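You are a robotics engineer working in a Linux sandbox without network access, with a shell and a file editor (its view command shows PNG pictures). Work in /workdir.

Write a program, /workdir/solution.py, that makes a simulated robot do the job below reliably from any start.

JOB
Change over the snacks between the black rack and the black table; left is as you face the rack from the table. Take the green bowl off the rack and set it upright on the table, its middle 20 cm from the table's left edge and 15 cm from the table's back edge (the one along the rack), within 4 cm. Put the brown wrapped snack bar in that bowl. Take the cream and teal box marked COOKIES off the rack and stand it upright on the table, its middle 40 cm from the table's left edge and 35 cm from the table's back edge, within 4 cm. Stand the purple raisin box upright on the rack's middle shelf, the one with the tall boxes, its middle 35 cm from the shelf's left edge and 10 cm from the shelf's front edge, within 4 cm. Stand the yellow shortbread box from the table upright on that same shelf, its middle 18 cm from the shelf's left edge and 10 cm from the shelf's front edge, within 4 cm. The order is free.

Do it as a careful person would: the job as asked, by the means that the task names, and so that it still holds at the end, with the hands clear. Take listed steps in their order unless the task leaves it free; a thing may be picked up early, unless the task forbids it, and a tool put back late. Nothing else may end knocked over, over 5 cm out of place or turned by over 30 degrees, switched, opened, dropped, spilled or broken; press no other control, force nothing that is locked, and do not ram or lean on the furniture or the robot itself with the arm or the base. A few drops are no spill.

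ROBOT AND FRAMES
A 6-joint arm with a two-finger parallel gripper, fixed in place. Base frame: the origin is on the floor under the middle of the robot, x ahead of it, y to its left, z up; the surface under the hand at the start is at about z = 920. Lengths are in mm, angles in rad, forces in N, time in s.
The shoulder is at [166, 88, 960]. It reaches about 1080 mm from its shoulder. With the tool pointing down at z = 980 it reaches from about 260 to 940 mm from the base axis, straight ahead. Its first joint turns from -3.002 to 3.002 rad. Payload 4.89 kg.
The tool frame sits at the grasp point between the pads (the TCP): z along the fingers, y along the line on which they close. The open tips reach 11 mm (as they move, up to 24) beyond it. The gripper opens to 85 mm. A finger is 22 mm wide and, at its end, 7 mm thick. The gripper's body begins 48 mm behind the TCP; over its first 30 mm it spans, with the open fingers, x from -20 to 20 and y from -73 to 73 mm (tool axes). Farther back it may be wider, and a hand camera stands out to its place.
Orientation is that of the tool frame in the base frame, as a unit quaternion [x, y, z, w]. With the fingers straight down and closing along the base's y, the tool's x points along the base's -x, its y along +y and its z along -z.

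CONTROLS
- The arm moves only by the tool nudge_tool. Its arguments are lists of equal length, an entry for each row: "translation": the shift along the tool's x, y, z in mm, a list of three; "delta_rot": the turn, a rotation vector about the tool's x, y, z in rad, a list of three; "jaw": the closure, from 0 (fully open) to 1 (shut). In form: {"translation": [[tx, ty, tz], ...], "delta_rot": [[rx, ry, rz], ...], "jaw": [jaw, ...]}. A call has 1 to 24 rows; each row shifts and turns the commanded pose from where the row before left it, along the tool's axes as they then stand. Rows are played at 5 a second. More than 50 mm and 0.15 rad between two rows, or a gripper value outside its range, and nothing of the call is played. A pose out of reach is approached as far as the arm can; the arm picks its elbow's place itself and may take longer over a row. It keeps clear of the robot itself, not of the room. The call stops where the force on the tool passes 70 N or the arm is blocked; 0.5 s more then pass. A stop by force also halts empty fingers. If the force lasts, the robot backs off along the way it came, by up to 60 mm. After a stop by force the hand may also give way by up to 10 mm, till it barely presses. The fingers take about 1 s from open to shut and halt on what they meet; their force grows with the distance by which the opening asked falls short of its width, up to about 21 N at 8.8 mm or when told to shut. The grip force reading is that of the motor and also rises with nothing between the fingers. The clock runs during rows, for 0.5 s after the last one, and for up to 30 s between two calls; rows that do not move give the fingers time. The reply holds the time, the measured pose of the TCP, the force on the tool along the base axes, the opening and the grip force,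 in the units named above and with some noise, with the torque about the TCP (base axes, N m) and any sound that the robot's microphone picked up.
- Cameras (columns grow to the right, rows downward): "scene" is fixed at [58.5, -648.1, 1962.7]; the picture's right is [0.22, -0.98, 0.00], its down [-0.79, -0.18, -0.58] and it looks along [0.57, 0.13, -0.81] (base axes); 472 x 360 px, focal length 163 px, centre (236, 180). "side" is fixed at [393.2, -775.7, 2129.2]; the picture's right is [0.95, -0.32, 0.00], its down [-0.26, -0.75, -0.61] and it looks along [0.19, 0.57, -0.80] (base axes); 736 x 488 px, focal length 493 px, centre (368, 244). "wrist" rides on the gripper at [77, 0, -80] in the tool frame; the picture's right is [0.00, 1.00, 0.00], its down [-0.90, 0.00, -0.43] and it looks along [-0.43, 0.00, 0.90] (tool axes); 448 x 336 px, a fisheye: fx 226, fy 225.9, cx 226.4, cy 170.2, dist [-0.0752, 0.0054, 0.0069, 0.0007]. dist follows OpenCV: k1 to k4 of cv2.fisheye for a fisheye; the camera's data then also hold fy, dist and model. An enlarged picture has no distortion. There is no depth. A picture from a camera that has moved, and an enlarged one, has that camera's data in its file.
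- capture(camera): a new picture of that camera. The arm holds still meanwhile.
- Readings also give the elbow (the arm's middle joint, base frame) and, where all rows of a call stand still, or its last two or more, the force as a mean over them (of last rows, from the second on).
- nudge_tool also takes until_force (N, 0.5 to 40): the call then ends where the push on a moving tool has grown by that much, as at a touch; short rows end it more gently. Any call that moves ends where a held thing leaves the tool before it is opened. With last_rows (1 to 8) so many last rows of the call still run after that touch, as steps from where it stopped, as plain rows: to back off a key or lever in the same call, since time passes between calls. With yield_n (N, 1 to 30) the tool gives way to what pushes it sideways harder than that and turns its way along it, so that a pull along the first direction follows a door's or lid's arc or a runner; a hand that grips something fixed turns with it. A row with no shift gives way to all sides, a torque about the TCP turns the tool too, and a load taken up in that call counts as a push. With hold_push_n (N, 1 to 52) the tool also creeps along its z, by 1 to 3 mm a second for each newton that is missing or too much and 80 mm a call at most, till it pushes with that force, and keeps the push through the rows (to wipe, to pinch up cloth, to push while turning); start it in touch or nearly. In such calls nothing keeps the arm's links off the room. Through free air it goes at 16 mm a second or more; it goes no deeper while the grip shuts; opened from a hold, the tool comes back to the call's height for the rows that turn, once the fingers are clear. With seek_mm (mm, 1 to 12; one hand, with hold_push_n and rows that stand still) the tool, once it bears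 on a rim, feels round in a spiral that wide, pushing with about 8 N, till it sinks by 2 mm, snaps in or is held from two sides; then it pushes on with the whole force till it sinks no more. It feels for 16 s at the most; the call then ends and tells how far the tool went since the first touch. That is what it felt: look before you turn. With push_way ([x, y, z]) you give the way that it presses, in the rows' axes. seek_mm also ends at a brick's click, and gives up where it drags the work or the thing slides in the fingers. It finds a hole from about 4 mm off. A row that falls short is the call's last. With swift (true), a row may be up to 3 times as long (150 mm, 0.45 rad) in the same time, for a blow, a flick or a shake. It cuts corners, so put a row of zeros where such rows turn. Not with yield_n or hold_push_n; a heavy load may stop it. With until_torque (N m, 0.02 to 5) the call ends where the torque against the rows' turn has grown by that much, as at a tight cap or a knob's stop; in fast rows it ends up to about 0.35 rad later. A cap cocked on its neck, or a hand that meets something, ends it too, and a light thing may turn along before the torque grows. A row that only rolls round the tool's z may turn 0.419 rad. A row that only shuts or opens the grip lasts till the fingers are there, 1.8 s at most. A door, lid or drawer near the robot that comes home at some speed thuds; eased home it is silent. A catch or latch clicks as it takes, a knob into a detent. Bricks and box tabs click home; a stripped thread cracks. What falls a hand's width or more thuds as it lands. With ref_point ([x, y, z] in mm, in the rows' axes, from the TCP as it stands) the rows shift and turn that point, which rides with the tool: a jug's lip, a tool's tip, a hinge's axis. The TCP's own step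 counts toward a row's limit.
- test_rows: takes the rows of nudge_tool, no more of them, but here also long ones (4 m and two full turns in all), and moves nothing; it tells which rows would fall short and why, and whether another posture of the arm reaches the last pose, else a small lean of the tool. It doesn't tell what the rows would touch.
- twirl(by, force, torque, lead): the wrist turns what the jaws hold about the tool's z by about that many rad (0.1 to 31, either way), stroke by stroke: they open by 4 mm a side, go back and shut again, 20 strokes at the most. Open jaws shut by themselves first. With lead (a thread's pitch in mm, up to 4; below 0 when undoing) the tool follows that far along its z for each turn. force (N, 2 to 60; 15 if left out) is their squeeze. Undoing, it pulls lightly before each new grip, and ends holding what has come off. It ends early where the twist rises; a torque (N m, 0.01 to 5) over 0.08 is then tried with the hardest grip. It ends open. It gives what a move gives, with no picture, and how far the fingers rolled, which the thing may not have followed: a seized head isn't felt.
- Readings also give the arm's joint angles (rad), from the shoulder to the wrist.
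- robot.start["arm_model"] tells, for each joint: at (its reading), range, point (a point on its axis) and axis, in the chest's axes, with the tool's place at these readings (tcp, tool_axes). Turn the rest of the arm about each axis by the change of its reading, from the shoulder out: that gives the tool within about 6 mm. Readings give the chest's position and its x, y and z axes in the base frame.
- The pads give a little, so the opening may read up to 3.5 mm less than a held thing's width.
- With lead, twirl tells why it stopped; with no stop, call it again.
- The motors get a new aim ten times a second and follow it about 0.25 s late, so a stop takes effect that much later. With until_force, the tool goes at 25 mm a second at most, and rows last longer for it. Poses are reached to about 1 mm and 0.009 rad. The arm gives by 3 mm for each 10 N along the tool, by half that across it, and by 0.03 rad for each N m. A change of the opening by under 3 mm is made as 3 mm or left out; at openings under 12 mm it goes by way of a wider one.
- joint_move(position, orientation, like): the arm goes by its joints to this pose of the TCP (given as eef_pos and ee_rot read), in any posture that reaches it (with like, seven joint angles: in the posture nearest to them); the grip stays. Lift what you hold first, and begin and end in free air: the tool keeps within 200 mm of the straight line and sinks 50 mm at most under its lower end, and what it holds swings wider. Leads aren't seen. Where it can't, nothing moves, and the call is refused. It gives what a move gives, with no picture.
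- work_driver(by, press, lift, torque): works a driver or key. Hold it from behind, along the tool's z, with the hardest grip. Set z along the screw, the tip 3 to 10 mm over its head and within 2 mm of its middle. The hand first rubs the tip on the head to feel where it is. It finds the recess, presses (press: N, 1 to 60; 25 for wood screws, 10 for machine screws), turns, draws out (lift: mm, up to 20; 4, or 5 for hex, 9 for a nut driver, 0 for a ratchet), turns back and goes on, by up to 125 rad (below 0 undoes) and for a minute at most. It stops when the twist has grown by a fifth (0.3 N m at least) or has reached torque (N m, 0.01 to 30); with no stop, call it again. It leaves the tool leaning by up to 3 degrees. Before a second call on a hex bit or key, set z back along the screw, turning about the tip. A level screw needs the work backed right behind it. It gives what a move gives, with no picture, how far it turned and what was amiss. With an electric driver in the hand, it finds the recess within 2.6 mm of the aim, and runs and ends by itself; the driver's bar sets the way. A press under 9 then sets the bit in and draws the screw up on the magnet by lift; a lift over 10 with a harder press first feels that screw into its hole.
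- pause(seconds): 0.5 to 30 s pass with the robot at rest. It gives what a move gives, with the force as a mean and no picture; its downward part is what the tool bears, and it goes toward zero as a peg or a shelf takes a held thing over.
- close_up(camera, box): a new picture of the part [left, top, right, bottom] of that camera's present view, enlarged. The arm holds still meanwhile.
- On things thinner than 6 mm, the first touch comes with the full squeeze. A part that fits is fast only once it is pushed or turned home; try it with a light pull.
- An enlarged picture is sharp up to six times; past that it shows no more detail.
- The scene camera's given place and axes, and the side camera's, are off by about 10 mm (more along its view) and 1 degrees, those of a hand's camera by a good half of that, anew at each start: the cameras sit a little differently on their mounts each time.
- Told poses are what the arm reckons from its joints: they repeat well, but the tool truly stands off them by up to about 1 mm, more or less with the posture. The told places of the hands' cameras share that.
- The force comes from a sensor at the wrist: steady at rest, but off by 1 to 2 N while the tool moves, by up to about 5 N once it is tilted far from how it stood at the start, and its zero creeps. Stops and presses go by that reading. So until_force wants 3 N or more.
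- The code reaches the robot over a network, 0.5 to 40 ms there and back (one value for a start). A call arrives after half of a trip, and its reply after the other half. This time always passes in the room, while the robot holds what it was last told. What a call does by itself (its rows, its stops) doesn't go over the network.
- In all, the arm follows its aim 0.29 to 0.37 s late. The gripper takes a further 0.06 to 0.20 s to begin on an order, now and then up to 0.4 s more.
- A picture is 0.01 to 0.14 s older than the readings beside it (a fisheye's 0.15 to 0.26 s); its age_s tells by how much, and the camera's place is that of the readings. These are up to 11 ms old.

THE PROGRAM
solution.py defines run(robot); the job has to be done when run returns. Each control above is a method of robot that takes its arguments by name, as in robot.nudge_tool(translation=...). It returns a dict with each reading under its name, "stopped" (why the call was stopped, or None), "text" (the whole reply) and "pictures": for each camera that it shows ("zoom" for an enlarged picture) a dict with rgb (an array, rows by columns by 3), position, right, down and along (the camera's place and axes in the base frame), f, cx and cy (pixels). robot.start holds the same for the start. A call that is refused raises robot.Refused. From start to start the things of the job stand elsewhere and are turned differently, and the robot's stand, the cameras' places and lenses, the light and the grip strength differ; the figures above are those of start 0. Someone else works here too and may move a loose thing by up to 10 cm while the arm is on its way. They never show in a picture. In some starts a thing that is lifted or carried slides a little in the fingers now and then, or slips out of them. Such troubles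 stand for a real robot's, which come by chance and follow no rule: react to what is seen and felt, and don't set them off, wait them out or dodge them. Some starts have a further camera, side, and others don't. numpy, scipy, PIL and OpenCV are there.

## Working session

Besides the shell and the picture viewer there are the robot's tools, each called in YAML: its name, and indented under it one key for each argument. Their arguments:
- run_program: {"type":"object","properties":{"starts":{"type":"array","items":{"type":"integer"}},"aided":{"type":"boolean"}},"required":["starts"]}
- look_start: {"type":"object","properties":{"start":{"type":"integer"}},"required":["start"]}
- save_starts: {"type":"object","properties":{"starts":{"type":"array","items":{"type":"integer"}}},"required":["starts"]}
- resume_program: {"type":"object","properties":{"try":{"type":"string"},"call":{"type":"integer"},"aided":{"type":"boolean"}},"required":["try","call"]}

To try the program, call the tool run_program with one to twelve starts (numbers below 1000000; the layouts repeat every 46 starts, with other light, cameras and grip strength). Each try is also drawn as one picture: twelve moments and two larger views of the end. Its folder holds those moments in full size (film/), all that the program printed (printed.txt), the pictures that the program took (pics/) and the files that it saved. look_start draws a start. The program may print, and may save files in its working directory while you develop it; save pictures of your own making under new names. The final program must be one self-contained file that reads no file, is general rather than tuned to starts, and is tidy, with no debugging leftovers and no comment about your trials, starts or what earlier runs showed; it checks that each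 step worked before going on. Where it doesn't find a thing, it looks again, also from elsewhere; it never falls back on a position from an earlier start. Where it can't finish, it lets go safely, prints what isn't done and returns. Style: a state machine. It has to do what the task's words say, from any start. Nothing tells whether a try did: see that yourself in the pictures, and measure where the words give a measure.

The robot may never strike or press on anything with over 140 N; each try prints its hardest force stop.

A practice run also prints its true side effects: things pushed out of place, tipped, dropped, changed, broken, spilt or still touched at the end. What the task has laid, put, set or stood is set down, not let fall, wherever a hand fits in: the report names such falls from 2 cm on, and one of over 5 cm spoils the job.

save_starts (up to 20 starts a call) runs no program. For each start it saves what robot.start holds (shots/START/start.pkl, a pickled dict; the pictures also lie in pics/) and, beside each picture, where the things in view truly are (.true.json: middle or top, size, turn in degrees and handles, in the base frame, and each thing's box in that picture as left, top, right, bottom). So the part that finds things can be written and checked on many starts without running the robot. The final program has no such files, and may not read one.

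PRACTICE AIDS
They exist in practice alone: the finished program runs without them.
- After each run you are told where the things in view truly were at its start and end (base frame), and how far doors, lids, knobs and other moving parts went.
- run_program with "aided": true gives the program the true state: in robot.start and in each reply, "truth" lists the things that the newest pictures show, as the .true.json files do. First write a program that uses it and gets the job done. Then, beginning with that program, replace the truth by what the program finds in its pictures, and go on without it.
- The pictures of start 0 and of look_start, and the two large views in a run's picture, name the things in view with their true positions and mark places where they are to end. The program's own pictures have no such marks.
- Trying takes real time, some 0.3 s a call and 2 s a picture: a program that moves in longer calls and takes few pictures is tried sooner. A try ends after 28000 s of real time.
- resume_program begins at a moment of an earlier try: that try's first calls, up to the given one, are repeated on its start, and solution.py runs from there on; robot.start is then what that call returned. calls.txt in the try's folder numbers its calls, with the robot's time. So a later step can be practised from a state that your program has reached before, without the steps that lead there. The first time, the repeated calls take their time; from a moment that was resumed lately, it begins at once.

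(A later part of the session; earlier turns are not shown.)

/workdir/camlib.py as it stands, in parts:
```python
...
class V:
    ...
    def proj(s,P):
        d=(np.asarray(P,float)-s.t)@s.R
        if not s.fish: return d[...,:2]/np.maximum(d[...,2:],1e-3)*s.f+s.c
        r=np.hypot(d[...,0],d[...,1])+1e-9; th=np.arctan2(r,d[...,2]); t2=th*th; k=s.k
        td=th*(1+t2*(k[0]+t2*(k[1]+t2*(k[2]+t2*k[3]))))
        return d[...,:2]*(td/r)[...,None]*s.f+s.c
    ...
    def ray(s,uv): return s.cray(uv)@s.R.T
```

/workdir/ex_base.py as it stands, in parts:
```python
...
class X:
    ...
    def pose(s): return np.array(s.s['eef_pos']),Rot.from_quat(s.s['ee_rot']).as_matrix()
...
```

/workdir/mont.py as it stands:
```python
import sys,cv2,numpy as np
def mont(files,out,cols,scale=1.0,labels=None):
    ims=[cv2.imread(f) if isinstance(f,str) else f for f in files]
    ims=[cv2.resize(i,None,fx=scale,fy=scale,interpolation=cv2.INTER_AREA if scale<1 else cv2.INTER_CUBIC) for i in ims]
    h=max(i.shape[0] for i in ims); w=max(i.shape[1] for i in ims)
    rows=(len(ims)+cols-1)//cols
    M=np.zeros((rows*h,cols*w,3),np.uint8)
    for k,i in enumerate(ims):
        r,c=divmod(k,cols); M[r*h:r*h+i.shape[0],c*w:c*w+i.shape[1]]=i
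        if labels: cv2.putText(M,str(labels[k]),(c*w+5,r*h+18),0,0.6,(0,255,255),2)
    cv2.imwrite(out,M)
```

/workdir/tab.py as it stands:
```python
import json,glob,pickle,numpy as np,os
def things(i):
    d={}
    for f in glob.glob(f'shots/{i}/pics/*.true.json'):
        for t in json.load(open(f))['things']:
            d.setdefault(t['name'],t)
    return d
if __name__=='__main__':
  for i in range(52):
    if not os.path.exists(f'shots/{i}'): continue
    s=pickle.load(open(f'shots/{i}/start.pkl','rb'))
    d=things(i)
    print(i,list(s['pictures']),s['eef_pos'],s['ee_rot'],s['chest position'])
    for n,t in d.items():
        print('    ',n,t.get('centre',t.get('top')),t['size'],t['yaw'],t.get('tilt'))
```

View /workdir/v/a.png

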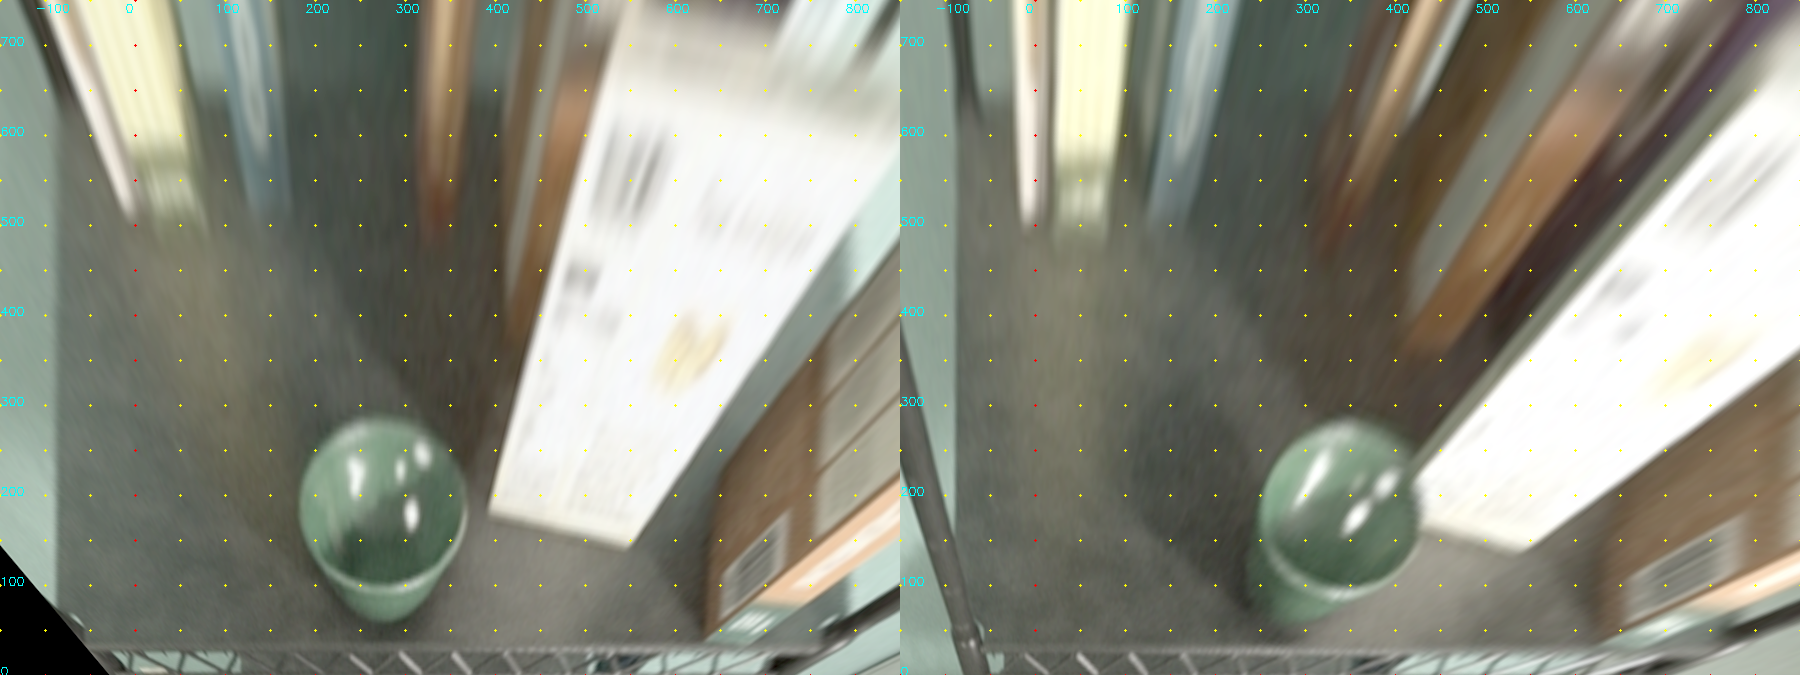

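```bash
cd /workdir; cat > m2.py <<'E'
from camlib import *
from mont import *
# robot mast in base frame: overlay guess
def draw(i,cam):
    s=pickle.load(open(f'shots/{i}/start.pkl','rb')); v=V(s['pictures'][cam]); im=v.rgb[...,::-1].copy()
    return v,im
pts={'foot':[(1,'scene',(638-472,200)),(2,'scene',(1092-944,213)),(5,'scene',(622-472,602-360)),(7,'scene',(1588-1416,595-360)),(8,'scene',(125,966-720)),(6,'scene',(1093-944,662-360)),(9,'scene',(648-472,912-720)),(11,'scene',(1562-1416,968-720))],
'head':[(1,'scene',(528-472,172)),(5,'scene',(503-472,500-360)),(7,'scene',(1515-1416,465-360)),(4,'scene',(305,475-360)),(2,'scene',(968-944,58)),(3,'scene',(1462-1416,70)),(10,'scene',(975-944,945-720))]}
for n,obs in pts.items():
    A=np.zeros((3,3));b=np.zeros(3);rs=[]
    for i,c,uv in obs:
        v,_=draw(i,c); r=v.ray(uv); M=np.eye(3)-np.outer(r,r); A+=M; b+=M@v.t; rs.append((M,v.t))
    P=np.linalg.solve(A,b); print(n,P.round(),[int(np.linalg.norm(M@(P-t))) for M,t in rs])
from tab import things
ims=[]
for i in range(46):
    T=things(i)['black table']; yaw=np.radians(T['yaw']); O=np.array([*T['top'][:2],0])+Rot.from_euler('z',yaw).apply([-737.2,414.5,0])
    s=pickle.load(open(f'shots/{i}/start.pkl','rb')); v=V(s['pictures']['side'],O=O,yaw=yaw); im=v.rgb[...,::-1].copy()
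    C=np.array([[x,y,z] for x in(637,690) for y in (50,240) for z in (1265,1425)],float); uv=v.proj(C)
    for a in range(8):
        for k in(1,2,4):
            if not a&k: cv2.line(im,tuple(uv[a].astype(int)),tuple(uv[a|k].astype(int)),(255,0,255),1)
    c=uv.mean(0); ims.append(cv2.getRectSubPix(im,(170,170),tuple(map(float,c))))
mont(ims[:30],'v/a.png',10,1,range(46))
E
python3 m2.py
```

```text
foot [ -20. -202.  871.] [37, 6, 54, 21, 23, 48, 145, 7]
head [ -46. -165. 1534.] [20, 22, 17, 7, 31, 36, 16]
```

View /workdir/v/a.png

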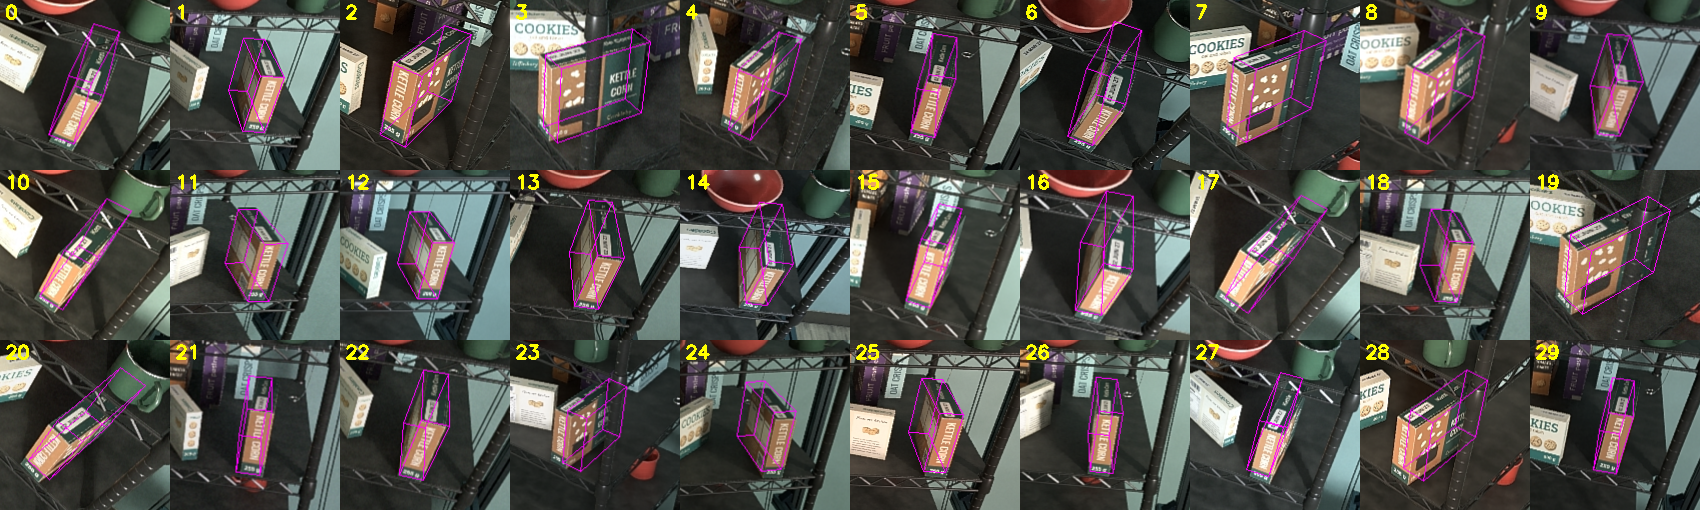

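```bash
cd /workdir; cat > m3.py <<'E'
from camlib import *
from mont import *
ims=[];lab=[]
for i in (1,2,5,7,8,9,11,13,16,17,21,22):
    s=pickle.load(open(f'shots/{i}/start.pkl','rb')); v=V(s['pictures']['scene']); im=cv2.resize(v.rgb[...,::-1],None,fx=1.5,fy=1.5)
    C=np.array([[-50,-170,800],[-50,-170,1500],[60,0,800],[60,0,960]],float); uv=v.proj(C)*1.5
    cv2.line(im,tuple(uv[0].astype(int)),tuple(uv[1].astype(int)),(255,0,255),1);cv2.line(im,tuple(uv[2].astype(int)),tuple(uv[3].astype(int)),(0,0,255),1)
    ims.append(im[:480,:380]); lab.append(i); print(i,v.t)
mont(ims[:10],'v/a.png',5,1,lab)
E
python3 m3.py
```

```text
1 [ 221.4 -498.1 1960.1]
2 [ 401.1 -640.7 1651.2]
5 [ 224.3 -642.4 1802.6]
7 [ 397.7 -491.2 1810.9]
8 [ 225.2 -643.2 1650.6]
9 [ 400.5 -495.  1808.7]
11 [ 401.9 -491.8 1810.5]
13 [ 225.3 -643.2 1962.6]
16 [ 223.7 -494.1 1809.6]
17 [ 223.6 -494.1 1809.6]
21 [ 402.2 -640.2 1811.8]
22 [ 222.  -493.8 1801.4]
```

View /workdir/v/a.png

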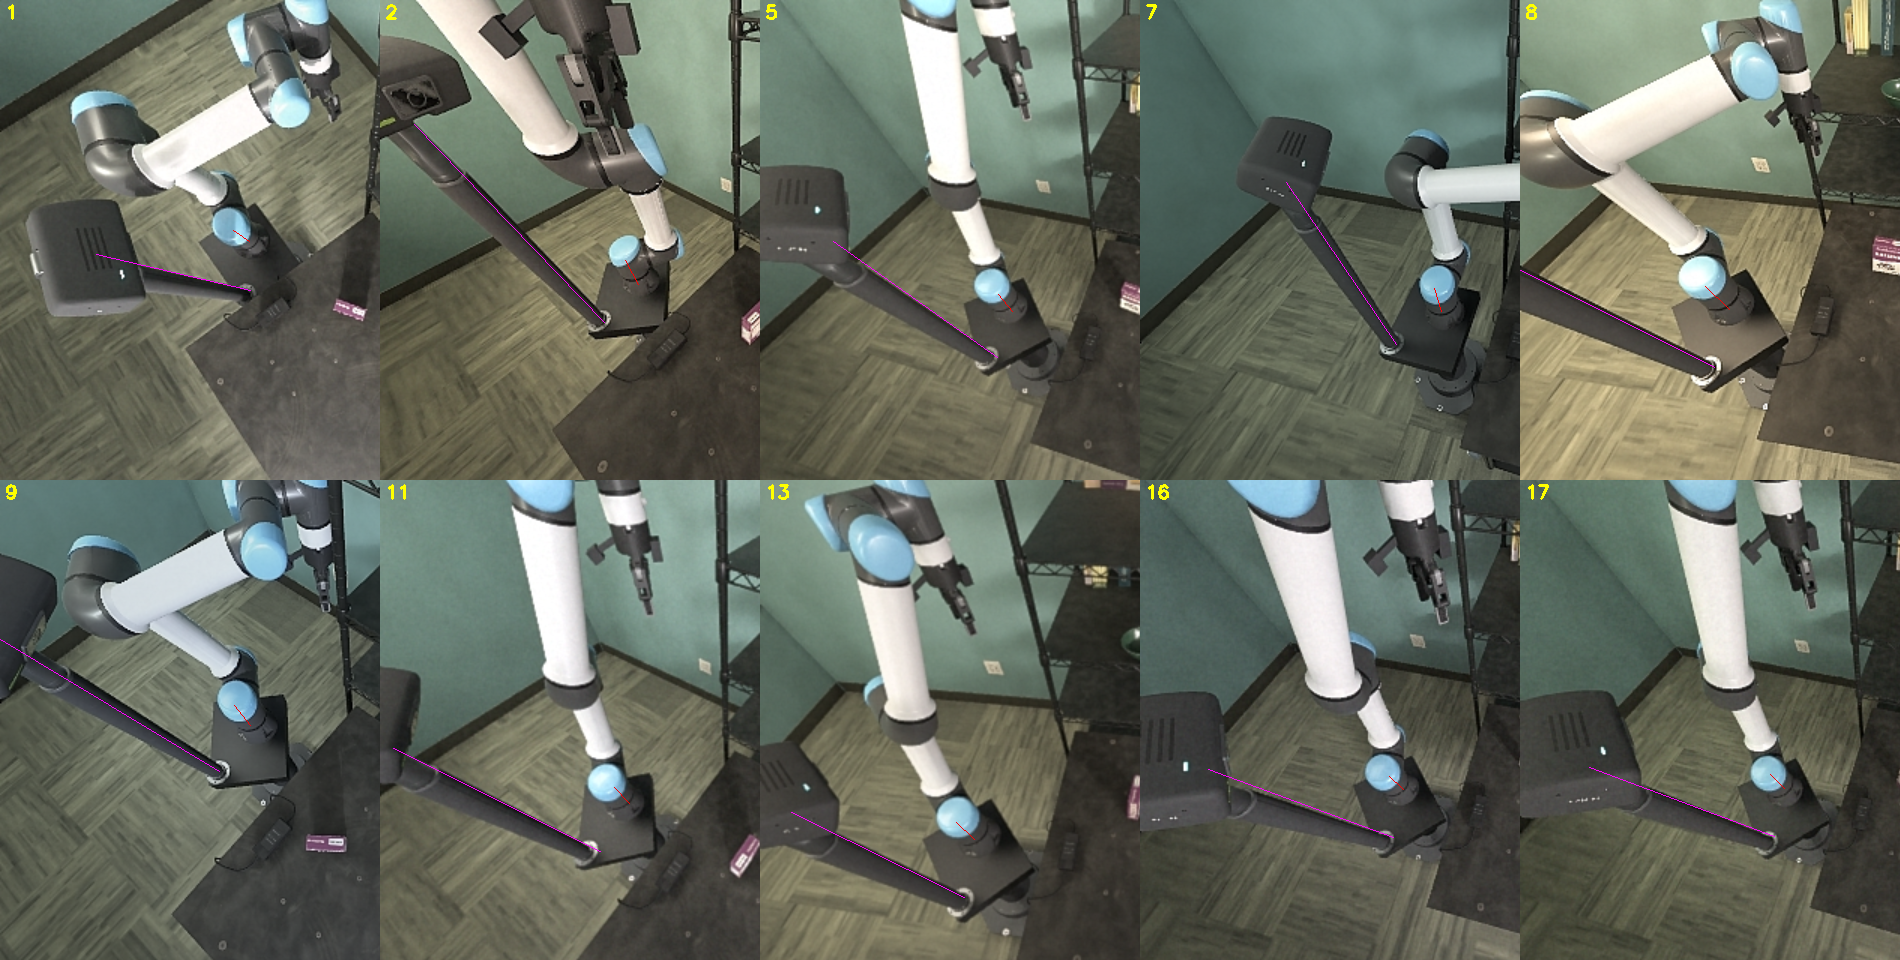

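```bash
mkdir -p /workdir/src; cd /workdir; cat > src/10_arm.py <<'E'


# ----------------------------------------------------------------------------
# Small geometry
# ----------------------------------------------------------------------------
UP = np.array([0.0, 0.0, 1.0])
rad = np.radians


def vec(*values):
    return np.array(values, float)


def unit(v):
    return v / (np.linalg.norm(v, axis=-1, keepdims=True) + 1e-12)


def wrap(angle, period=2 * np.pi):
    return (angle + period / 2) % period - period / 2


def heading(angle):
    angle = np.asarray(angle, float)
    return np.stack([np.cos(angle), np.sin(angle), 0 * angle], -1)


def rotation(rotvec):
    return Rotation.from_rotvec(rotvec).as_matrix()


def rotvec(matrix):
    return Rotation.from_matrix(matrix).as_rotvec()


def about_z(angle):
    return rotation(np.multiply.outer(angle, UP))


def grid(*axes):
    """Every combination of the given values, one array for each axis."""
    return [a.ravel() for a in np.meshgrid(*[np.asarray(a, float) for a in axes], indexing="ij")]


def aim(azimuth, dip, roll):
    """Tool axes for fingers that point along an azimuth, dipped under the horizon.

    The camera hangs under the hand at roll 0 and rides on top of it at roll pi.
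    """
    azimuth, dip, roll = np.broadcast_arrays(azimuth, dip, roll)
    ahead = heading(azimuth)
    z = ahead * np.cos(dip)[..., None] - UP * np.sin(dip)[..., None]
    under = -ahead * np.sin(dip)[..., None] - UP * np.cos(dip)[..., None]
    x = under * np.cos(roll)[..., None] + np.cross(z, under) * np.sin(roll)[..., None]
    return np.stack([x, np.cross(z, x), z], -1)


class Pose:
    """A place p and axes R; both may be stacks of them."""

    def __init__(self, p, R=np.eye(3)):
        self.p, self.R = np.asarray(p, float), np.asarray(R, float)

    def __mul__(self, other):
        return Pose(self.p + (self.R @ other.p[..., None])[..., 0], self.R @ other.R)

    def __getitem__(self, index):
        return Pose(self.p[index], self.R[index])

    def inverse(self):
        back = np.swapaxes(self.R, -1, -2)
        return Pose(-(back @ self.p[..., None])[..., 0], back)

    def apply(self, points):
        return points @ np.swapaxes(self.R, -1, -2) + self.p[..., None, :]

    def shifted(self, offset):
        return Pose(self.p + offset, self.R)

    def backed(self, distance):
        return Pose(self.p - self.R[..., 2] * np.asarray(distance, float)[..., None], self.R)

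    def towards(self, other, share):
        share = np.asarray(share, float)[..., None]
        turn = rotation(share * rotvec(other.R @ self.R.T))
        return Pose(self.p + share * (other.p - self.p), turn @ self.R)

    @property
    def yaw(self):
        return np.arctan2(self.R[..., 1, 0], self.R[..., 0, 0])

    @property
    def tilt(self):
        return np.arccos(np.clip(self.R[..., 2, 2], -1, 1))


class Block:
    """A box that the robot keeps out of."""

    def __init__(self, pose, size):
        self.pose, self.half = pose, np.asarray(size, float) / 2

    @staticmethod
    def spanning(*ranges):
        ranges = np.array(ranges, float)
        return Block(Pose(ranges.mean(1)), ranges[:, 1] - ranges[:, 0])

    def distance(self, points):
        out = np.abs((points - self.pose.p) @ self.pose.R) - self.half
        deepest = np.maximum(np.maximum(out[..., 0], out[..., 1]), out[..., 2])
        np.maximum(out, 0, out=out)
        return np.sqrt(np.einsum("...i,...i", out, out)) + np.minimum(deepest, 0)


# ----------------------------------------------------------------------------
# The arm: kinematics, and its shape as balls (x, y, z, radius)
# ----------------------------------------------------------------------------
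UPPER_ARM, FOREARM, SIDE_STEP, WRIST_LINK, HAND_LENGTH = 425.0, 392.0, 134.0, 100.0, 242.0
FULL_OPENING = 85.0
CAMERA_ON_HAND = Pose([77, 0, -80], np.array([[0, 1, 0], [-0.902, 0, -0.431], [-0.431, 0, 0.902]]).T)


def tip_reach(opening):
    """How far the finger tips stand beyond the TCP."""
    return np.interp(opening, [0, 20, 40, 60, 85], [24.5, 24.5, 23, 19.5, 11])


def hand_balls(opening):
    """The gripper with its camera in the tool frame."""
    tip, half = tip_reach(opening), opening / 2
    elbow = np.interp(opening, [0, 40, 85], [55, 59, 65])
    balls = [(0, 0, -112, 40), (0, 0, -132, 40), (0, 0, -158, 42), (0, 0, -185, 41), (0, 0, -212, 41),
             (-43, 0, -94, 20), (-43, 0, -112, 20), (82, 0, -100, 22), (55, 0, -112, 12), (0, 0, -86, 30)]
    for side in (-1, 1):
        balls += [(x, side * y, -58, 10) for x in (-10, 10) for y in (6, 18)]
        balls += [(x, side * (half + 4), tip - 4, 4) for x in (-7, 7)]
        balls += [(x, side * (half + 7), tip - z, 7) for x in (-4, 4) for z in (14, 26)]
        balls += [(0, side * (half + 12), tip - 44, 14), (0, side * (half + 19), tip - 54, 14),
                  (0, side * (half + 19 + elbow) / 2, (tip - 54 - 88) / 2, 14), (0, side * elbow, -88, 14),
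                  (0, side * 34, -76, 19)]
    return np.array(balls, float)


class Arm:
    def __init__(self, start):
        model = start["arm_model"]
        self.low, self.high = np.delete(np.array(model["range"], float), 2, axis=0).T
        self.pivot_on_base = vec(*start["chest position"]) + model["point"][0]
        self.stand_in(Pose(np.zeros(3)))

    def stand_in(self, base):
        """From now on work in the frame in which the robot's base has this pose."""
        self.base = base
        self.pivot = base.apply(self.pivot_on_base[None])[0]
        self.own_blocks = [Block(base * Pose([-62, -178, 1120]), [62, 62, 660]),
                           Block(base * Pose([-55, -172, 1530]), [160, 160, 170]),
                           Block(base * Pose([20, -50, 500]), [300, 360, 620])]

    def links(self, q):
        q = np.atleast_2d(q)
        out, left = heading(q[:, 0] + self.base.yaw), heading(q[:, 0] + self.base.yaw + np.pi / 2)

        def leaning(angle):
            return out * np.sin(angle)[:, None] + UP * np.cos(angle)[:, None]

        elbow = self.pivot + UPPER_ARM * leaning(q[:, 1])
        wrist = elbow + FOREARM * leaning(q[:, 1] + q[:, 2])
        pitch = q[:, 1] + q[:, 2] - q[:, 3]
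        link = leaning(pitch + np.pi / 2)
        z = -leaning(pitch) * np.sin(q[:, 4:5]) + left * np.cos(q[:, 4:5])
        x = -link * np.cos(q[:, 5:]) - np.cross(z, link) * np.sin(q[:, 5:])
        tcp = wrist + SIDE_STEP * left + WRIST_LINK * link + HAND_LENGTH * z
        return left, elbow, wrist, link, Pose(tcp, np.stack([x, np.cross(z, x), z], -1))

    def forward(self, q):
        tool = self.links(q)[-1]
        return tool if np.ndim(q) == 2 else tool[0]

    def inverse(self, tool, flip=1):
        """Joint angles for a stack of tool poses; rows of NaN where there are none."""
        p, R = np.reshape(tool.p, (-1, 3)), np.reshape(tool.R, (-1, 3, 3))
        x, z = R[..., 0], R[..., 2]
        centre = p - HAND_LENGTH * z - self.pivot
        with np.errstate(invalid="ignore", divide="ignore"):
            turn = np.arctan2(centre[:, 1], centre[:, 0]) - np.arcsin(SIDE_STEP / np.hypot(*centre.T[:2]))
            out, left = heading(turn), heading(turn + np.pi / 2)
            q5 = flip * np.arccos(np.clip((z * left).sum(1), -1, 1))
            pitch = np.arctan2(-flip * (z * out).sum(1), -flip * z[:, 2])
            link = out * np.cos(pitch)[:, None] - UP * np.sin(pitch)[:, None]
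            wrist = centre - WRIST_LINK * link
            far, high = (wrist * out).sum(1), wrist[:, 2]
            q3 = np.arccos((far ** 2 + high ** 2 - UPPER_ARM ** 2 - FOREARM ** 2) / (2 * UPPER_ARM * FOREARM))
            q2 = np.arctan2(far, high) - np.arctan2(FOREARM * np.sin(q3), UPPER_ARM + FOREARM * np.cos(q3))
            middle = (self.low[3] + self.high[3]) / 2
            q4 = wrap(q2 + q3 - pitch - middle) + middle
            q6 = np.arctan2(-(x * np.cross(z, link)).sum(1), -(x * link).sum(1))
            q = np.stack([wrap(turn - self.base.yaw), q2, q3, q4, q5, q6], 1)
            q[~self.within_range(q)] = np.nan
        return q

    def within_range(self, q):
        """True where the joints are off their stops and the arm is off its singular postures."""
        inside = ((q > self.low + 0.04) & (q < self.high - 0.04)).all(1)
        return inside & (q[:, 2] > 0.16) & (np.abs(np.sin(q[:, 4])) > 0.25)

    def clearance(self, q, opening, blocks, load=None, load_blocks=None):
        """The least gap between the robot (with the points of a load) and the blocks or itself."""
        q = np.atleast_2d(q)
        gaps = np.full(len(q), -np.inf)
        valid = np.flatnonzero(np.isfinite(q).all(1))
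        for first in range(0, len(valid), 400):
            part = valid[first:first + 400]
            gaps[part] = self._clearance(q[part], opening, blocks, load, load_blocks)
        return gaps

    def _clearance(self, q, opening, blocks, load, load_blocks):
        left, elbow, wrist, link, tool = self.links(q)
        shoulder = np.broadcast_to(self.pivot, elbow.shape)
        centre = tool.p - HAND_LENGTH * tool.R[..., 2]
        rods = [(shoulder + 138 * left, elbow + 138 * left, 48, 9), (elbow + 10 * left, elbow + 155 * left, 62, 4),
                (elbow + 7 * left, wrist + 7 * left, 43, 11), (wrist - 28 * left, wrist + 100 * left, 43, 5),
                (centre - 135 * link, centre - 30 * link, 43, 4), (centre - 35 * tool.R[..., 2], centre, 43, 2)]
        centres = [a[:, None] + np.linspace(0, 1, n)[:, None] * (b - a)[:, None] for a, b, _, n in rods]
        radii = [np.full(n, float(radius)) for _, _, radius, n in rods]
        hand = hand_balls(opening)
        outer, outer_radii = tool.apply(hand[:, :3]), hand[:, 3]
        points, sizes = np.concatenate(centres + [outer], 1), np.concatenate(radii + [outer_radii])
        gap = least_gap(points, sizes, blocks + self.own_blocks)
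        if load is not None:
            carried = tool.apply(load)
            gap = np.minimum(gap, least_gap(carried, 0, (blocks if load_blocks is None else load_blocks)))
            outer, outer_radii = np.concatenate([outer, carried], 1), np.concatenate([outer_radii, 0 * load[:, 0]])
        own = [(shoulder - 160 * UP, shoulder, 70), (shoulder, shoulder + 150 * left, 65)] + [r[:3] for r in rods[:3]]
        for a, b, radius in own:
            gap = np.minimum(gap, (distance_to_rod(outer, a, b) - outer_radii).min(1) - radius)
        for a, b, radius in own[:3]:
            gap = np.minimum(gap, distance_to_rod(np.concatenate(centres[3:], 1), a, b).min(1) - 43 - radius + 10)
        return gap


def least_gap(points, radii, blocks):
    """For each row of balls, the least gap to any block; gaps are told up to FAR_ENOUGH."""
    gap = np.full(len(points), FAR_ENOUGH)
    reach = np.max(radii) + FAR_ENOUGH
    low, high = points.min((0, 1)) - reach, points.max((0, 1)) + reach
    for block in blocks:
        extent = np.abs(block.pose.R) @ block.half
        if (block.pose.p + extent > low).all() and (block.pose.p - extent < high).all():
            gap = np.minimum(gap, (block.distance(points) - radii).min(1))
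    return gap


def distance_to_rod(points, a, b):
    along, offset = (b - a)[:, None], points - a[:, None]
    share = np.clip((offset * along).sum(-1) / (along * along).sum(-1), 0, 1)
    return np.linalg.norm(offset - share[..., None] * along, axis=-1)
E
cat > src/00_head.py <<'E'
import cv2
import numpy as np
from scipy.optimize import least_squares
from scipy.spatial.transform import Rotation
FAR_ENOUGH=60.0
E
cat > room0.py <<'E'
FURNITURE=[Block.spanning((0,1475),(-829,0),(0,920)),Block.spanning((-90,795),(35,650),(0,957)),Block.spanning((-90,795),(35,650),(1225,1265)),
Block.spanning((-90,795),(35,650),(1538,2300)),Block.spanning((300,795),(10,100),(1575,1700)),Block.spanning((-92,-52),(27,67),(0,2300)),Block.spanning((758,798),(27,67),(0,2300)),
Block.spanning((632,695),(45,245),(1265,1430)),Block.spanning((-20,400),(470,650),(1265,1490)),Block.spanning((400,795),(350,650),(1265,1490)),
Block.spanning((0,125),(-670,-390),(900,955))]
import pickle
from tab import things
def layout(i):
    d=things(i%46); T=d['black table']; yaw=rad(T['yaw']); room=Pose(vec(*T['top'][:2],0),about_z(yaw))*Pose([-737.2,414.5,0])
    base=room.inverse(); arm=Arm(pickle.load(open(f'shots/{i%46}/start.pkl','rb'))); arm.stand_in(base)
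    return arm,{n:(base*Pose(t['centre'],about_z(rad(t['yaw']))),np.array(t['size'])) for n,t in d.items() if n in('bowl','cookie box','raisin box','shortbread box','snack bar')}
E
cat > f1.py <<'E'
exec(open('src/00_head.py').read()+open('src/10_arm.py').read()+open('room0.py').read())
import time
for i in range(46):
    arm,th=layout(i); pose,size=th['cookie box']; t0=time.time()
    end,dl,dip,roll,ins=grid([0,np.pi],rad(np.arange(-50,51,5)),rad(np.arange(10,61,5)),[0,np.pi],[18,])
    az=pose.yaw+end; p=pose.p-heading(az)*(size[0]/2-ins)[:,None]+UP*(size[2]/2-22)
    tool=Pose(p,aim(az+dl,dip,roll)); s=f'{i} yaw {np.degrees(wrap(pose.yaw,np.pi)):.0f} v {pose.p[1]:.0f} '
    for flip in (1,-1):
        g=np.minimum(arm.clearance(arm.inverse(tool,flip),85,FURNITURE),arm.clearance(arm.inverse(tool.backed(60+0*az),flip),85,FURNITURE))
        g=np.minimum(g,arm.clearance(arm.inverse(tool.shifted(15*UP),flip),85,FURNITURE))
        for r in (0,np.pi):
            ok=(g>8)&(roll==r)
            if ok.any():
                m=np.abs(dl[ok]).min(); k=ok&(np.abs(dl)<m+1e-6); s+=f'| f{flip} r{r:.0f} d{np.degrees(m):2.0f} dip {np.degrees(dip[k].min()):.0f}-{np.degrees(dip[k].max()):.0f} '
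            else: s+='|      none           '
    print(s,round(time.time()-t0,2))
E
python3 f1.py
```

```text
0 yaw -14 v 185 | f1 r0 d 5 dip 20-20 | f1 r3 d 5 dip 20-20 |      none           |      none            0.02
1 yaw -59 v 196 | f1 r0 d45 dip 10-10 | f1 r3 d45 dip 10-10 |      none           |      none            0.01
2 yaw -5 v 64 | f1 r0 d 0 dip 20-20 | f1 r3 d 0 dip 20-20 |      none           |      none            0.03
3 yaw 57 v 160 | f1 r0 d 0 dip 10-40 | f1 r3 d 0 dip 10-25 |      none           |      none            0.03
4 yaw -52 v 176 |      none           |      none           |      none           |      none            0.01
5 yaw -1 v 66 | f1 r0 d 0 dip 20-20 | f1 r3 d 0 dip 20-20 |      none           |      none            0.02
6 yaw 64 v 106 | f1 r0 d 0 dip 10-35 | f1 r3 d 0 dip 10-35 |      none           |      none            0.02
7 yaw 72 v 150 | f1 r0 d 0 dip 10-40 | f1 r3 d 0 dip 10-30 |      none           |      none            0.03
8 yaw 47 v 159 | f1 r0 d 0 dip 10-30 | f1 r3 d 0 dip 20-20 |      none           |      none            0.02
9 yaw -33 v 148 | f1 r0 d30 dip 20-20 | f1 r3 d30 dip 20-20 |      none           |      none            0.02
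10 yaw -15 v 153 |      none           |      none           |      none           |      none            0.0
11 yaw 30 v 144 | f1 r0 d 0 dip 10-25 | f1 r3 d15 dip 20-20 |      none           |      none            0.03
12 yaw -67 v 124 | f1 r0 d35 dip 10-15 | f1 r3 d35 dip 10-15 |      none           |      none            0.01
13 yaw 73 v 200 | f1 r0 d 5 dip 10-10 | f1 r3 d 5 dip 10-10 |      none           |      none            0.01
14 yaw 1 v 172 | f1 r0 d 0 dip 20-20 | f1 r3 d 0 dip 20-20 |      none           |      none            0.03
15 yaw -76 v 144 | f1 r0 d10 dip 15-20 | f1 r3 d10 dip 15-20 |      none           |      none            0.02
16 yaw -80 v 161 | f1 r0 d35 dip 10-15 | f1 r3 d35 dip 10-15 |      none           |      none            0.01
17 yaw -71 v 153 | f1 r0 d50 dip 10-15 | f1 r3 d50 dip 10-15 |      none           |      none            0.01
18 yaw -30 v 131 | f1 r0 d50 dip 20-20 |      none           |      none           |      none            0.01
19 yaw 40 v 138 | f1 r0 d 0 dip 10-35 | f1 r3 d 0 dip 20-25 |      none           |      none            0.03
20 yaw 64 v 106 | f1 r0 d 0 dip 10-50 | f1 r3 d 0 dip 10-35 | f-1 r0 d10 dip 10-10 | f-1 r3 d10 dip 10-10  0.04
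21 yaw -64 v 148 | f1 r0 d35 dip 10-10 | f1 r3 d35 dip 10-10 |      none           |      none            0.01
22 yaw -57 v 208 | f1 r0 d35 dip 15-15 | f1 r3 d35 dip 15-15 |      none           |      none            0.01
23 yaw 19 v 138 | f1 r0 d 0 dip 20-20 | f1 r3 d10 dip 20-20 |      none           |      none            0.03
24 yaw 42 v 210 | f1 r0 d 0 dip 20-25 | f1 r3 d 0 dip 20-20 |      none           |      none            0.02
25 yaw -15 v 143 | f1 r0 d 0 dip 20-20 | f1 r3 d 0 dip 20-20 |      none           |      none            0.02
26 yaw 51 v 226 | f1 r0 d 0 dip 10-25 | f1 r3 d 0 dip 15-20 |      none           |      none            0.03
27 yaw -34 v 167 | f1 r0 d40 dip 20-20 | f1 r3 d40 dip 20-20 |      none           |      none            0.01
28 yaw 74 v 98 | f1 r0 d 0 dip 10-25 | f1 r3 d 0 dip 10-25 |      none           |      none            0.02
29 yaw -7 v 56 | f1 r0 d 0 dip 20-20 | f1 r3 d 0 dip 20-20 |      none           |      none            0.02
30 yaw -84 v 162 | f1 r0 d10 dip 15-15 | f1 r3 d10 dip 15-15 |      none           |      none            0.01
31 yaw 61 v 154 | f1 r0 d 0 dip 10-40 | f1 r3 d 0 dip 10-25 |      none           |      none            0.03
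32 yaw -4 v 180 | f1 r0 d 0 dip 20-20 | f1 r3 d 0 dip 20-20 |      none           |      none            0.03
33 yaw 59 v 127 | f1 r0 d 0 dip 10-40 | f1 r3 d 0 dip 10-35 |      none           |      none            0.03
34 yaw 64 v 106 | f1 r0 d 0 dip 10-40 | f1 r3 d 0 dip 10-35 |      none           |      none            0.02
35 yaw -85 v 174 | f1 r0 d25 dip 10-15 | f1 r3 d25 dip 10-15 |      none           |      none            0.01
36 yaw -52 v 130 |      none           |      none           |      none           |      none            0.0
37 yaw -24 v 174 | f1 r0 d30 dip 20-20 | f1 r3 d30 dip 20-20 |      none           |      none            0.01
38 yaw 78 v 162 | f1 r0 d 0 dip 10-25 | f1 r3 d 0 dip 10-25 |      none           |      none            0.02
39 yaw -61 v 127 | f1 r0 d45 dip 10-10 | f1 r3 d45 dip 10-10 |      none           |      none            0.01
40 yaw 45 v 172 | f1 r0 d 0 dip 10-30 | f1 r3 d 0 dip 15-20 |      none           |      none            0.05
41 yaw 55 v 168 | f1 r0 d 0 dip 10-35 | f1 r3 d 0 dip 15-25 |      none           |      none            0.03
42 yaw -53 v 203 | f1 r0 d35 dip 15-15 | f1 r3 d35 dip 15-15 |      none           |      none            0.01
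43 yaw -49 v 175 | f1 r0 d45 dip 15-20 | f1 r3 d45 dip 15-20 |      none           |      none            0.01
44 yaw 89 v 215 | f1 r0 d 0 dip 15-15 | f1 r3 d 0 dip 15-15 |      none           |      none            0.02
45 yaw 64 v 106 | f1 r0 d 0 dip 10-25 | f1 r3 d 0 dip 10-25 |      none           |      none            0.02
```

```bash
cd /workdir; cat > f2.py <<'E'
exec(open('src/00_head.py').read()+open('src/10_arm.py').read()+open('room0.py').read())
import time
for i in range(46):
    arm,th=layout(i); pose,size=th['cookie box']; t0=time.time()
    end,dl,dip,roll,h=grid([0,np.pi],rad(np.arange(-70,71,5)),rad(np.arange(0,31,2.5)),[0,np.pi],[40,55,70,85])
    az=pose.yaw+end; a=heading(az); b=heading(az+np.pi/2); t=heading(az+dl); n=heading(az+dl+np.pi/2); sg=np.where(dl>=0,1,-1)
    corner=pose.p-a*size[0]/2+b*(sg*size[1]/2)[:,None]; ad=np.abs(dl)
    cover=np.clip((85-12-37/np.cos(ad))/np.maximum(np.tan(ad),1e-3),5,25)
    width=37/np.cos(ad)+cover*np.tan(ad)
    p=corner+t*(cover-11)[:,None]-n*(sg*np.minimum(width/2,38))[:,None]; p[:,2]=1265+h
    tool=Pose(p,aim(az+dl,dip,roll)); s=f'{i:2d} yaw {np.degrees(wrap(pose.yaw,np.pi)):3.0f} v {pose.p[1]:3.0f} d {np.linalg.norm((pose.p-arm.pivot)[:2]):4.0f} az {np.degrees(np.arctan2(*(pose.p-arm.pivot)[1::-1])):.0f} '
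    for flip in (1,):
        g=np.minimum(arm.clearance(arm.inverse(tool,flip),85,FURNITURE),arm.clearance(arm.inverse(tool.backed(60+0*az),flip),85,FURNITURE))
        for r,hh in ((0,85),(np.pi,40),(np.pi,55),(np.pi,85)):
            ok=(g>6)&(roll==r)&(h==hh)
            if ok.any():
                m=np.abs(dl[ok]).min(); k=ok&(np.abs(dl)<m+1e-6); s+=f'| r{r:.0f} h{hh} d{np.degrees(dl[k][0]):3.0f} dip {np.degrees(dip[k].min()):2.0f}-{np.degrees(dip[k].max()):2.0f} '
            else: s+='|      none             '
    if -88<np.degrees(wrap(pose.yaw,np.pi))<10: print(s)
E
python3 f2.py
```

```text
 0 yaw -14 v 185 d  896 az 37 | r0 h85 d  0 dip 20-22 | r3 h40 d  0 dip 28-30 | r3 h55 d  0 dip 25-30 | r3 h85 d  0 dip 20-22 
 1 yaw -59 v 196 d  952 az 42 | r0 h85 d-40 dip 15-18 | r3 h40 d-35 dip 18-22 | r3 h55 d-35 dip 10-18 | r3 h85 d-40 dip  5-18 
 2 yaw  -5 v  64 d  878 az 29 | r0 h85 d  0 dip 22-22 | r3 h40 d  0 dip 30-30 | r3 h55 d  0 dip 28-30 | r3 h85 d  0 dip 22-22 
 4 yaw -52 v 176 d  934 az 34 | r0 h85 d-50 dip 12-12 | r3 h40 d-45 dip 18-18 | r3 h55 d-45 dip 10-12 | r3 h85 d-50 dip 10-12 
 5 yaw  -1 v  66 d  934 az 31 | r0 h85 d  0 dip 22-22 | r3 h40 d  0 dip 30-30 | r3 h55 d  0 dip 28-30 | r3 h85 d  0 dip 22-22 
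 9 yaw -33 v 148 d  882 az 27 | r0 h85 d 25 dip 22-22 | r3 h40 d 25 dip 30-30 | r3 h55 d 25 dip 28-30 | r3 h85 d 25 dip 22-22 
10 yaw -15 v 153 d 1045 az 39 |      none             |      none             |      none             |      none             
12 yaw -67 v 124 d  912 az 32 | r0 h85 d-30 dip 15-18 | r3 h40 d-25 dip 15-18 | r3 h55 d-25 dip 15-15 | r3 h85 d-30 dip 15-18 
14 yaw   1 v 172 d  847 az 39 | r0 h85 d  0 dip 22-22 | r3 h40 d  0 dip 30-30 | r3 h55 d  0 dip 28-30 | r3 h85 d  0 dip 22-22 
15 yaw -76 v 144 d  902 az 42 | r0 h85 d -5 dip 15-15 | r3 h40 d -5 dip 15-22 | r3 h55 d -5 dip 15-20 | r3 h85 d -5 dip 15-15 
16 yaw -80 v 161 d  985 az 39 | r0 h85 d-30 dip  5-18 | r3 h40 d-20 dip  7-20 | r3 h55 d-20 dip 12-12 | r3 h85 d-30 dip  7-18 
17 yaw -71 v 153 d  983 az 38 | r0 h85 d-40 dip  7-10 | r3 h40 d-35 dip  7-20 | r3 h55 d-35 dip  7-15 | r3 h85 d-40 dip  7-10 
18 yaw -30 v 131 d  982 az 37 | r0 h85 d 45 dip 22-22 |      none             | r3 h55 d 50 dip 30-30 | r3 h85 d 45 dip 22-22 
21 yaw -64 v 148 d  919 az 33 | r0 h85 d-35 dip 10-20 | r3 h40 d-30 dip 15-22 | r3 h55 d-30 dip 15-20 | r3 h85 d-35 dip 10-20 
22 yaw -57 v 208 d  886 az 36 | r0 h85 d-35 dip 15-22 | r3 h40 d-30 dip 18-20 | r3 h55 d-30 dip 15-18 | r3 h85 d-35 dip 15-22 
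25 yaw -15 v 143 d  910 az 33 | r0 h85 d  0 dip 20-22 | r3 h40 d  0 dip 28-30 | r3 h55 d  0 dip 25-30 | r3 h85 d  0 dip 20-22 
27 yaw -34 v 167 d  920 az 43 | r0 h85 d 35 dip 22-22 | r3 h40 d 30 dip 28-30 | r3 h55 d 30 dip 25-25 | r3 h85 d 35 dip 22-22 
29 yaw  -7 v  56 d  913 az 34 | r0 h85 d  0 dip 22-22 | r3 h40 d  0 dip 30-30 | r3 h55 d  0 dip 28-30 | r3 h85 d  0 dip 22-22 
30 yaw -84 v 162 d  919 az 35 | r0 h85 d-10 dip 15-22 | r3 h40 d -5 dip 15-20 | r3 h55 d -5 dip 15-18 | r3 h85 d-10 dip 15-22 
32 yaw  -4 v 180 d  861 az 35 | r0 h85 d  0 dip 22-22 | r3 h40 d  0 dip 30-30 | r3 h55 d  0 dip 28-30 | r3 h85 d  0 dip 22-22 
35 yaw -85 v 174 d  959 az 32 | r0 h85 d-20 dip  7-18 | r3 h40 d-10 dip 15-15 | r3 h55 d-15 dip 10-20 | r3 h85 d-20 dip  5-18 
36 yaw -52 v 130 d  981 az 40 | r0 h85 d-65 dip  0-15 | r3 h40 d-55 dip  5-20 | r3 h55 d-55 dip 10-12 | r3 h85 d-65 dip 10-15 
37 yaw -24 v 174 d  922 az 43 | r0 h85 d 25 dip 20-22 | r3 h40 d 20 dip 28-30 | r3 h55 d 20 dip 25-28 | r3 h85 d 25 dip 20-22 
39 yaw -61 v 127 d  936 az 35 | r0 h85 d-40 dip  7-15 | r3 h40 d-35 dip 10-20 | r3 h55 d-35 dip 10-18 | r3 h85 d-40 dip  7-15 
42 yaw -53 v 203 d  881 az 40 | r0 h85 d-35 dip 15-22 | r3 h40 d-30 dip 18-22 | r3 h55 d-30 dip 15-18 | r3 h85 d-35 dip 15-22 
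43 yaw -49 v 175 d  880 az 37 | r0 h85 d-40 dip 15-20 | r3 h40 d-35 dip 18-18 | r3 h55 d-35 dip 15-15 | r3 h85 d-40 dip 15-20 
```

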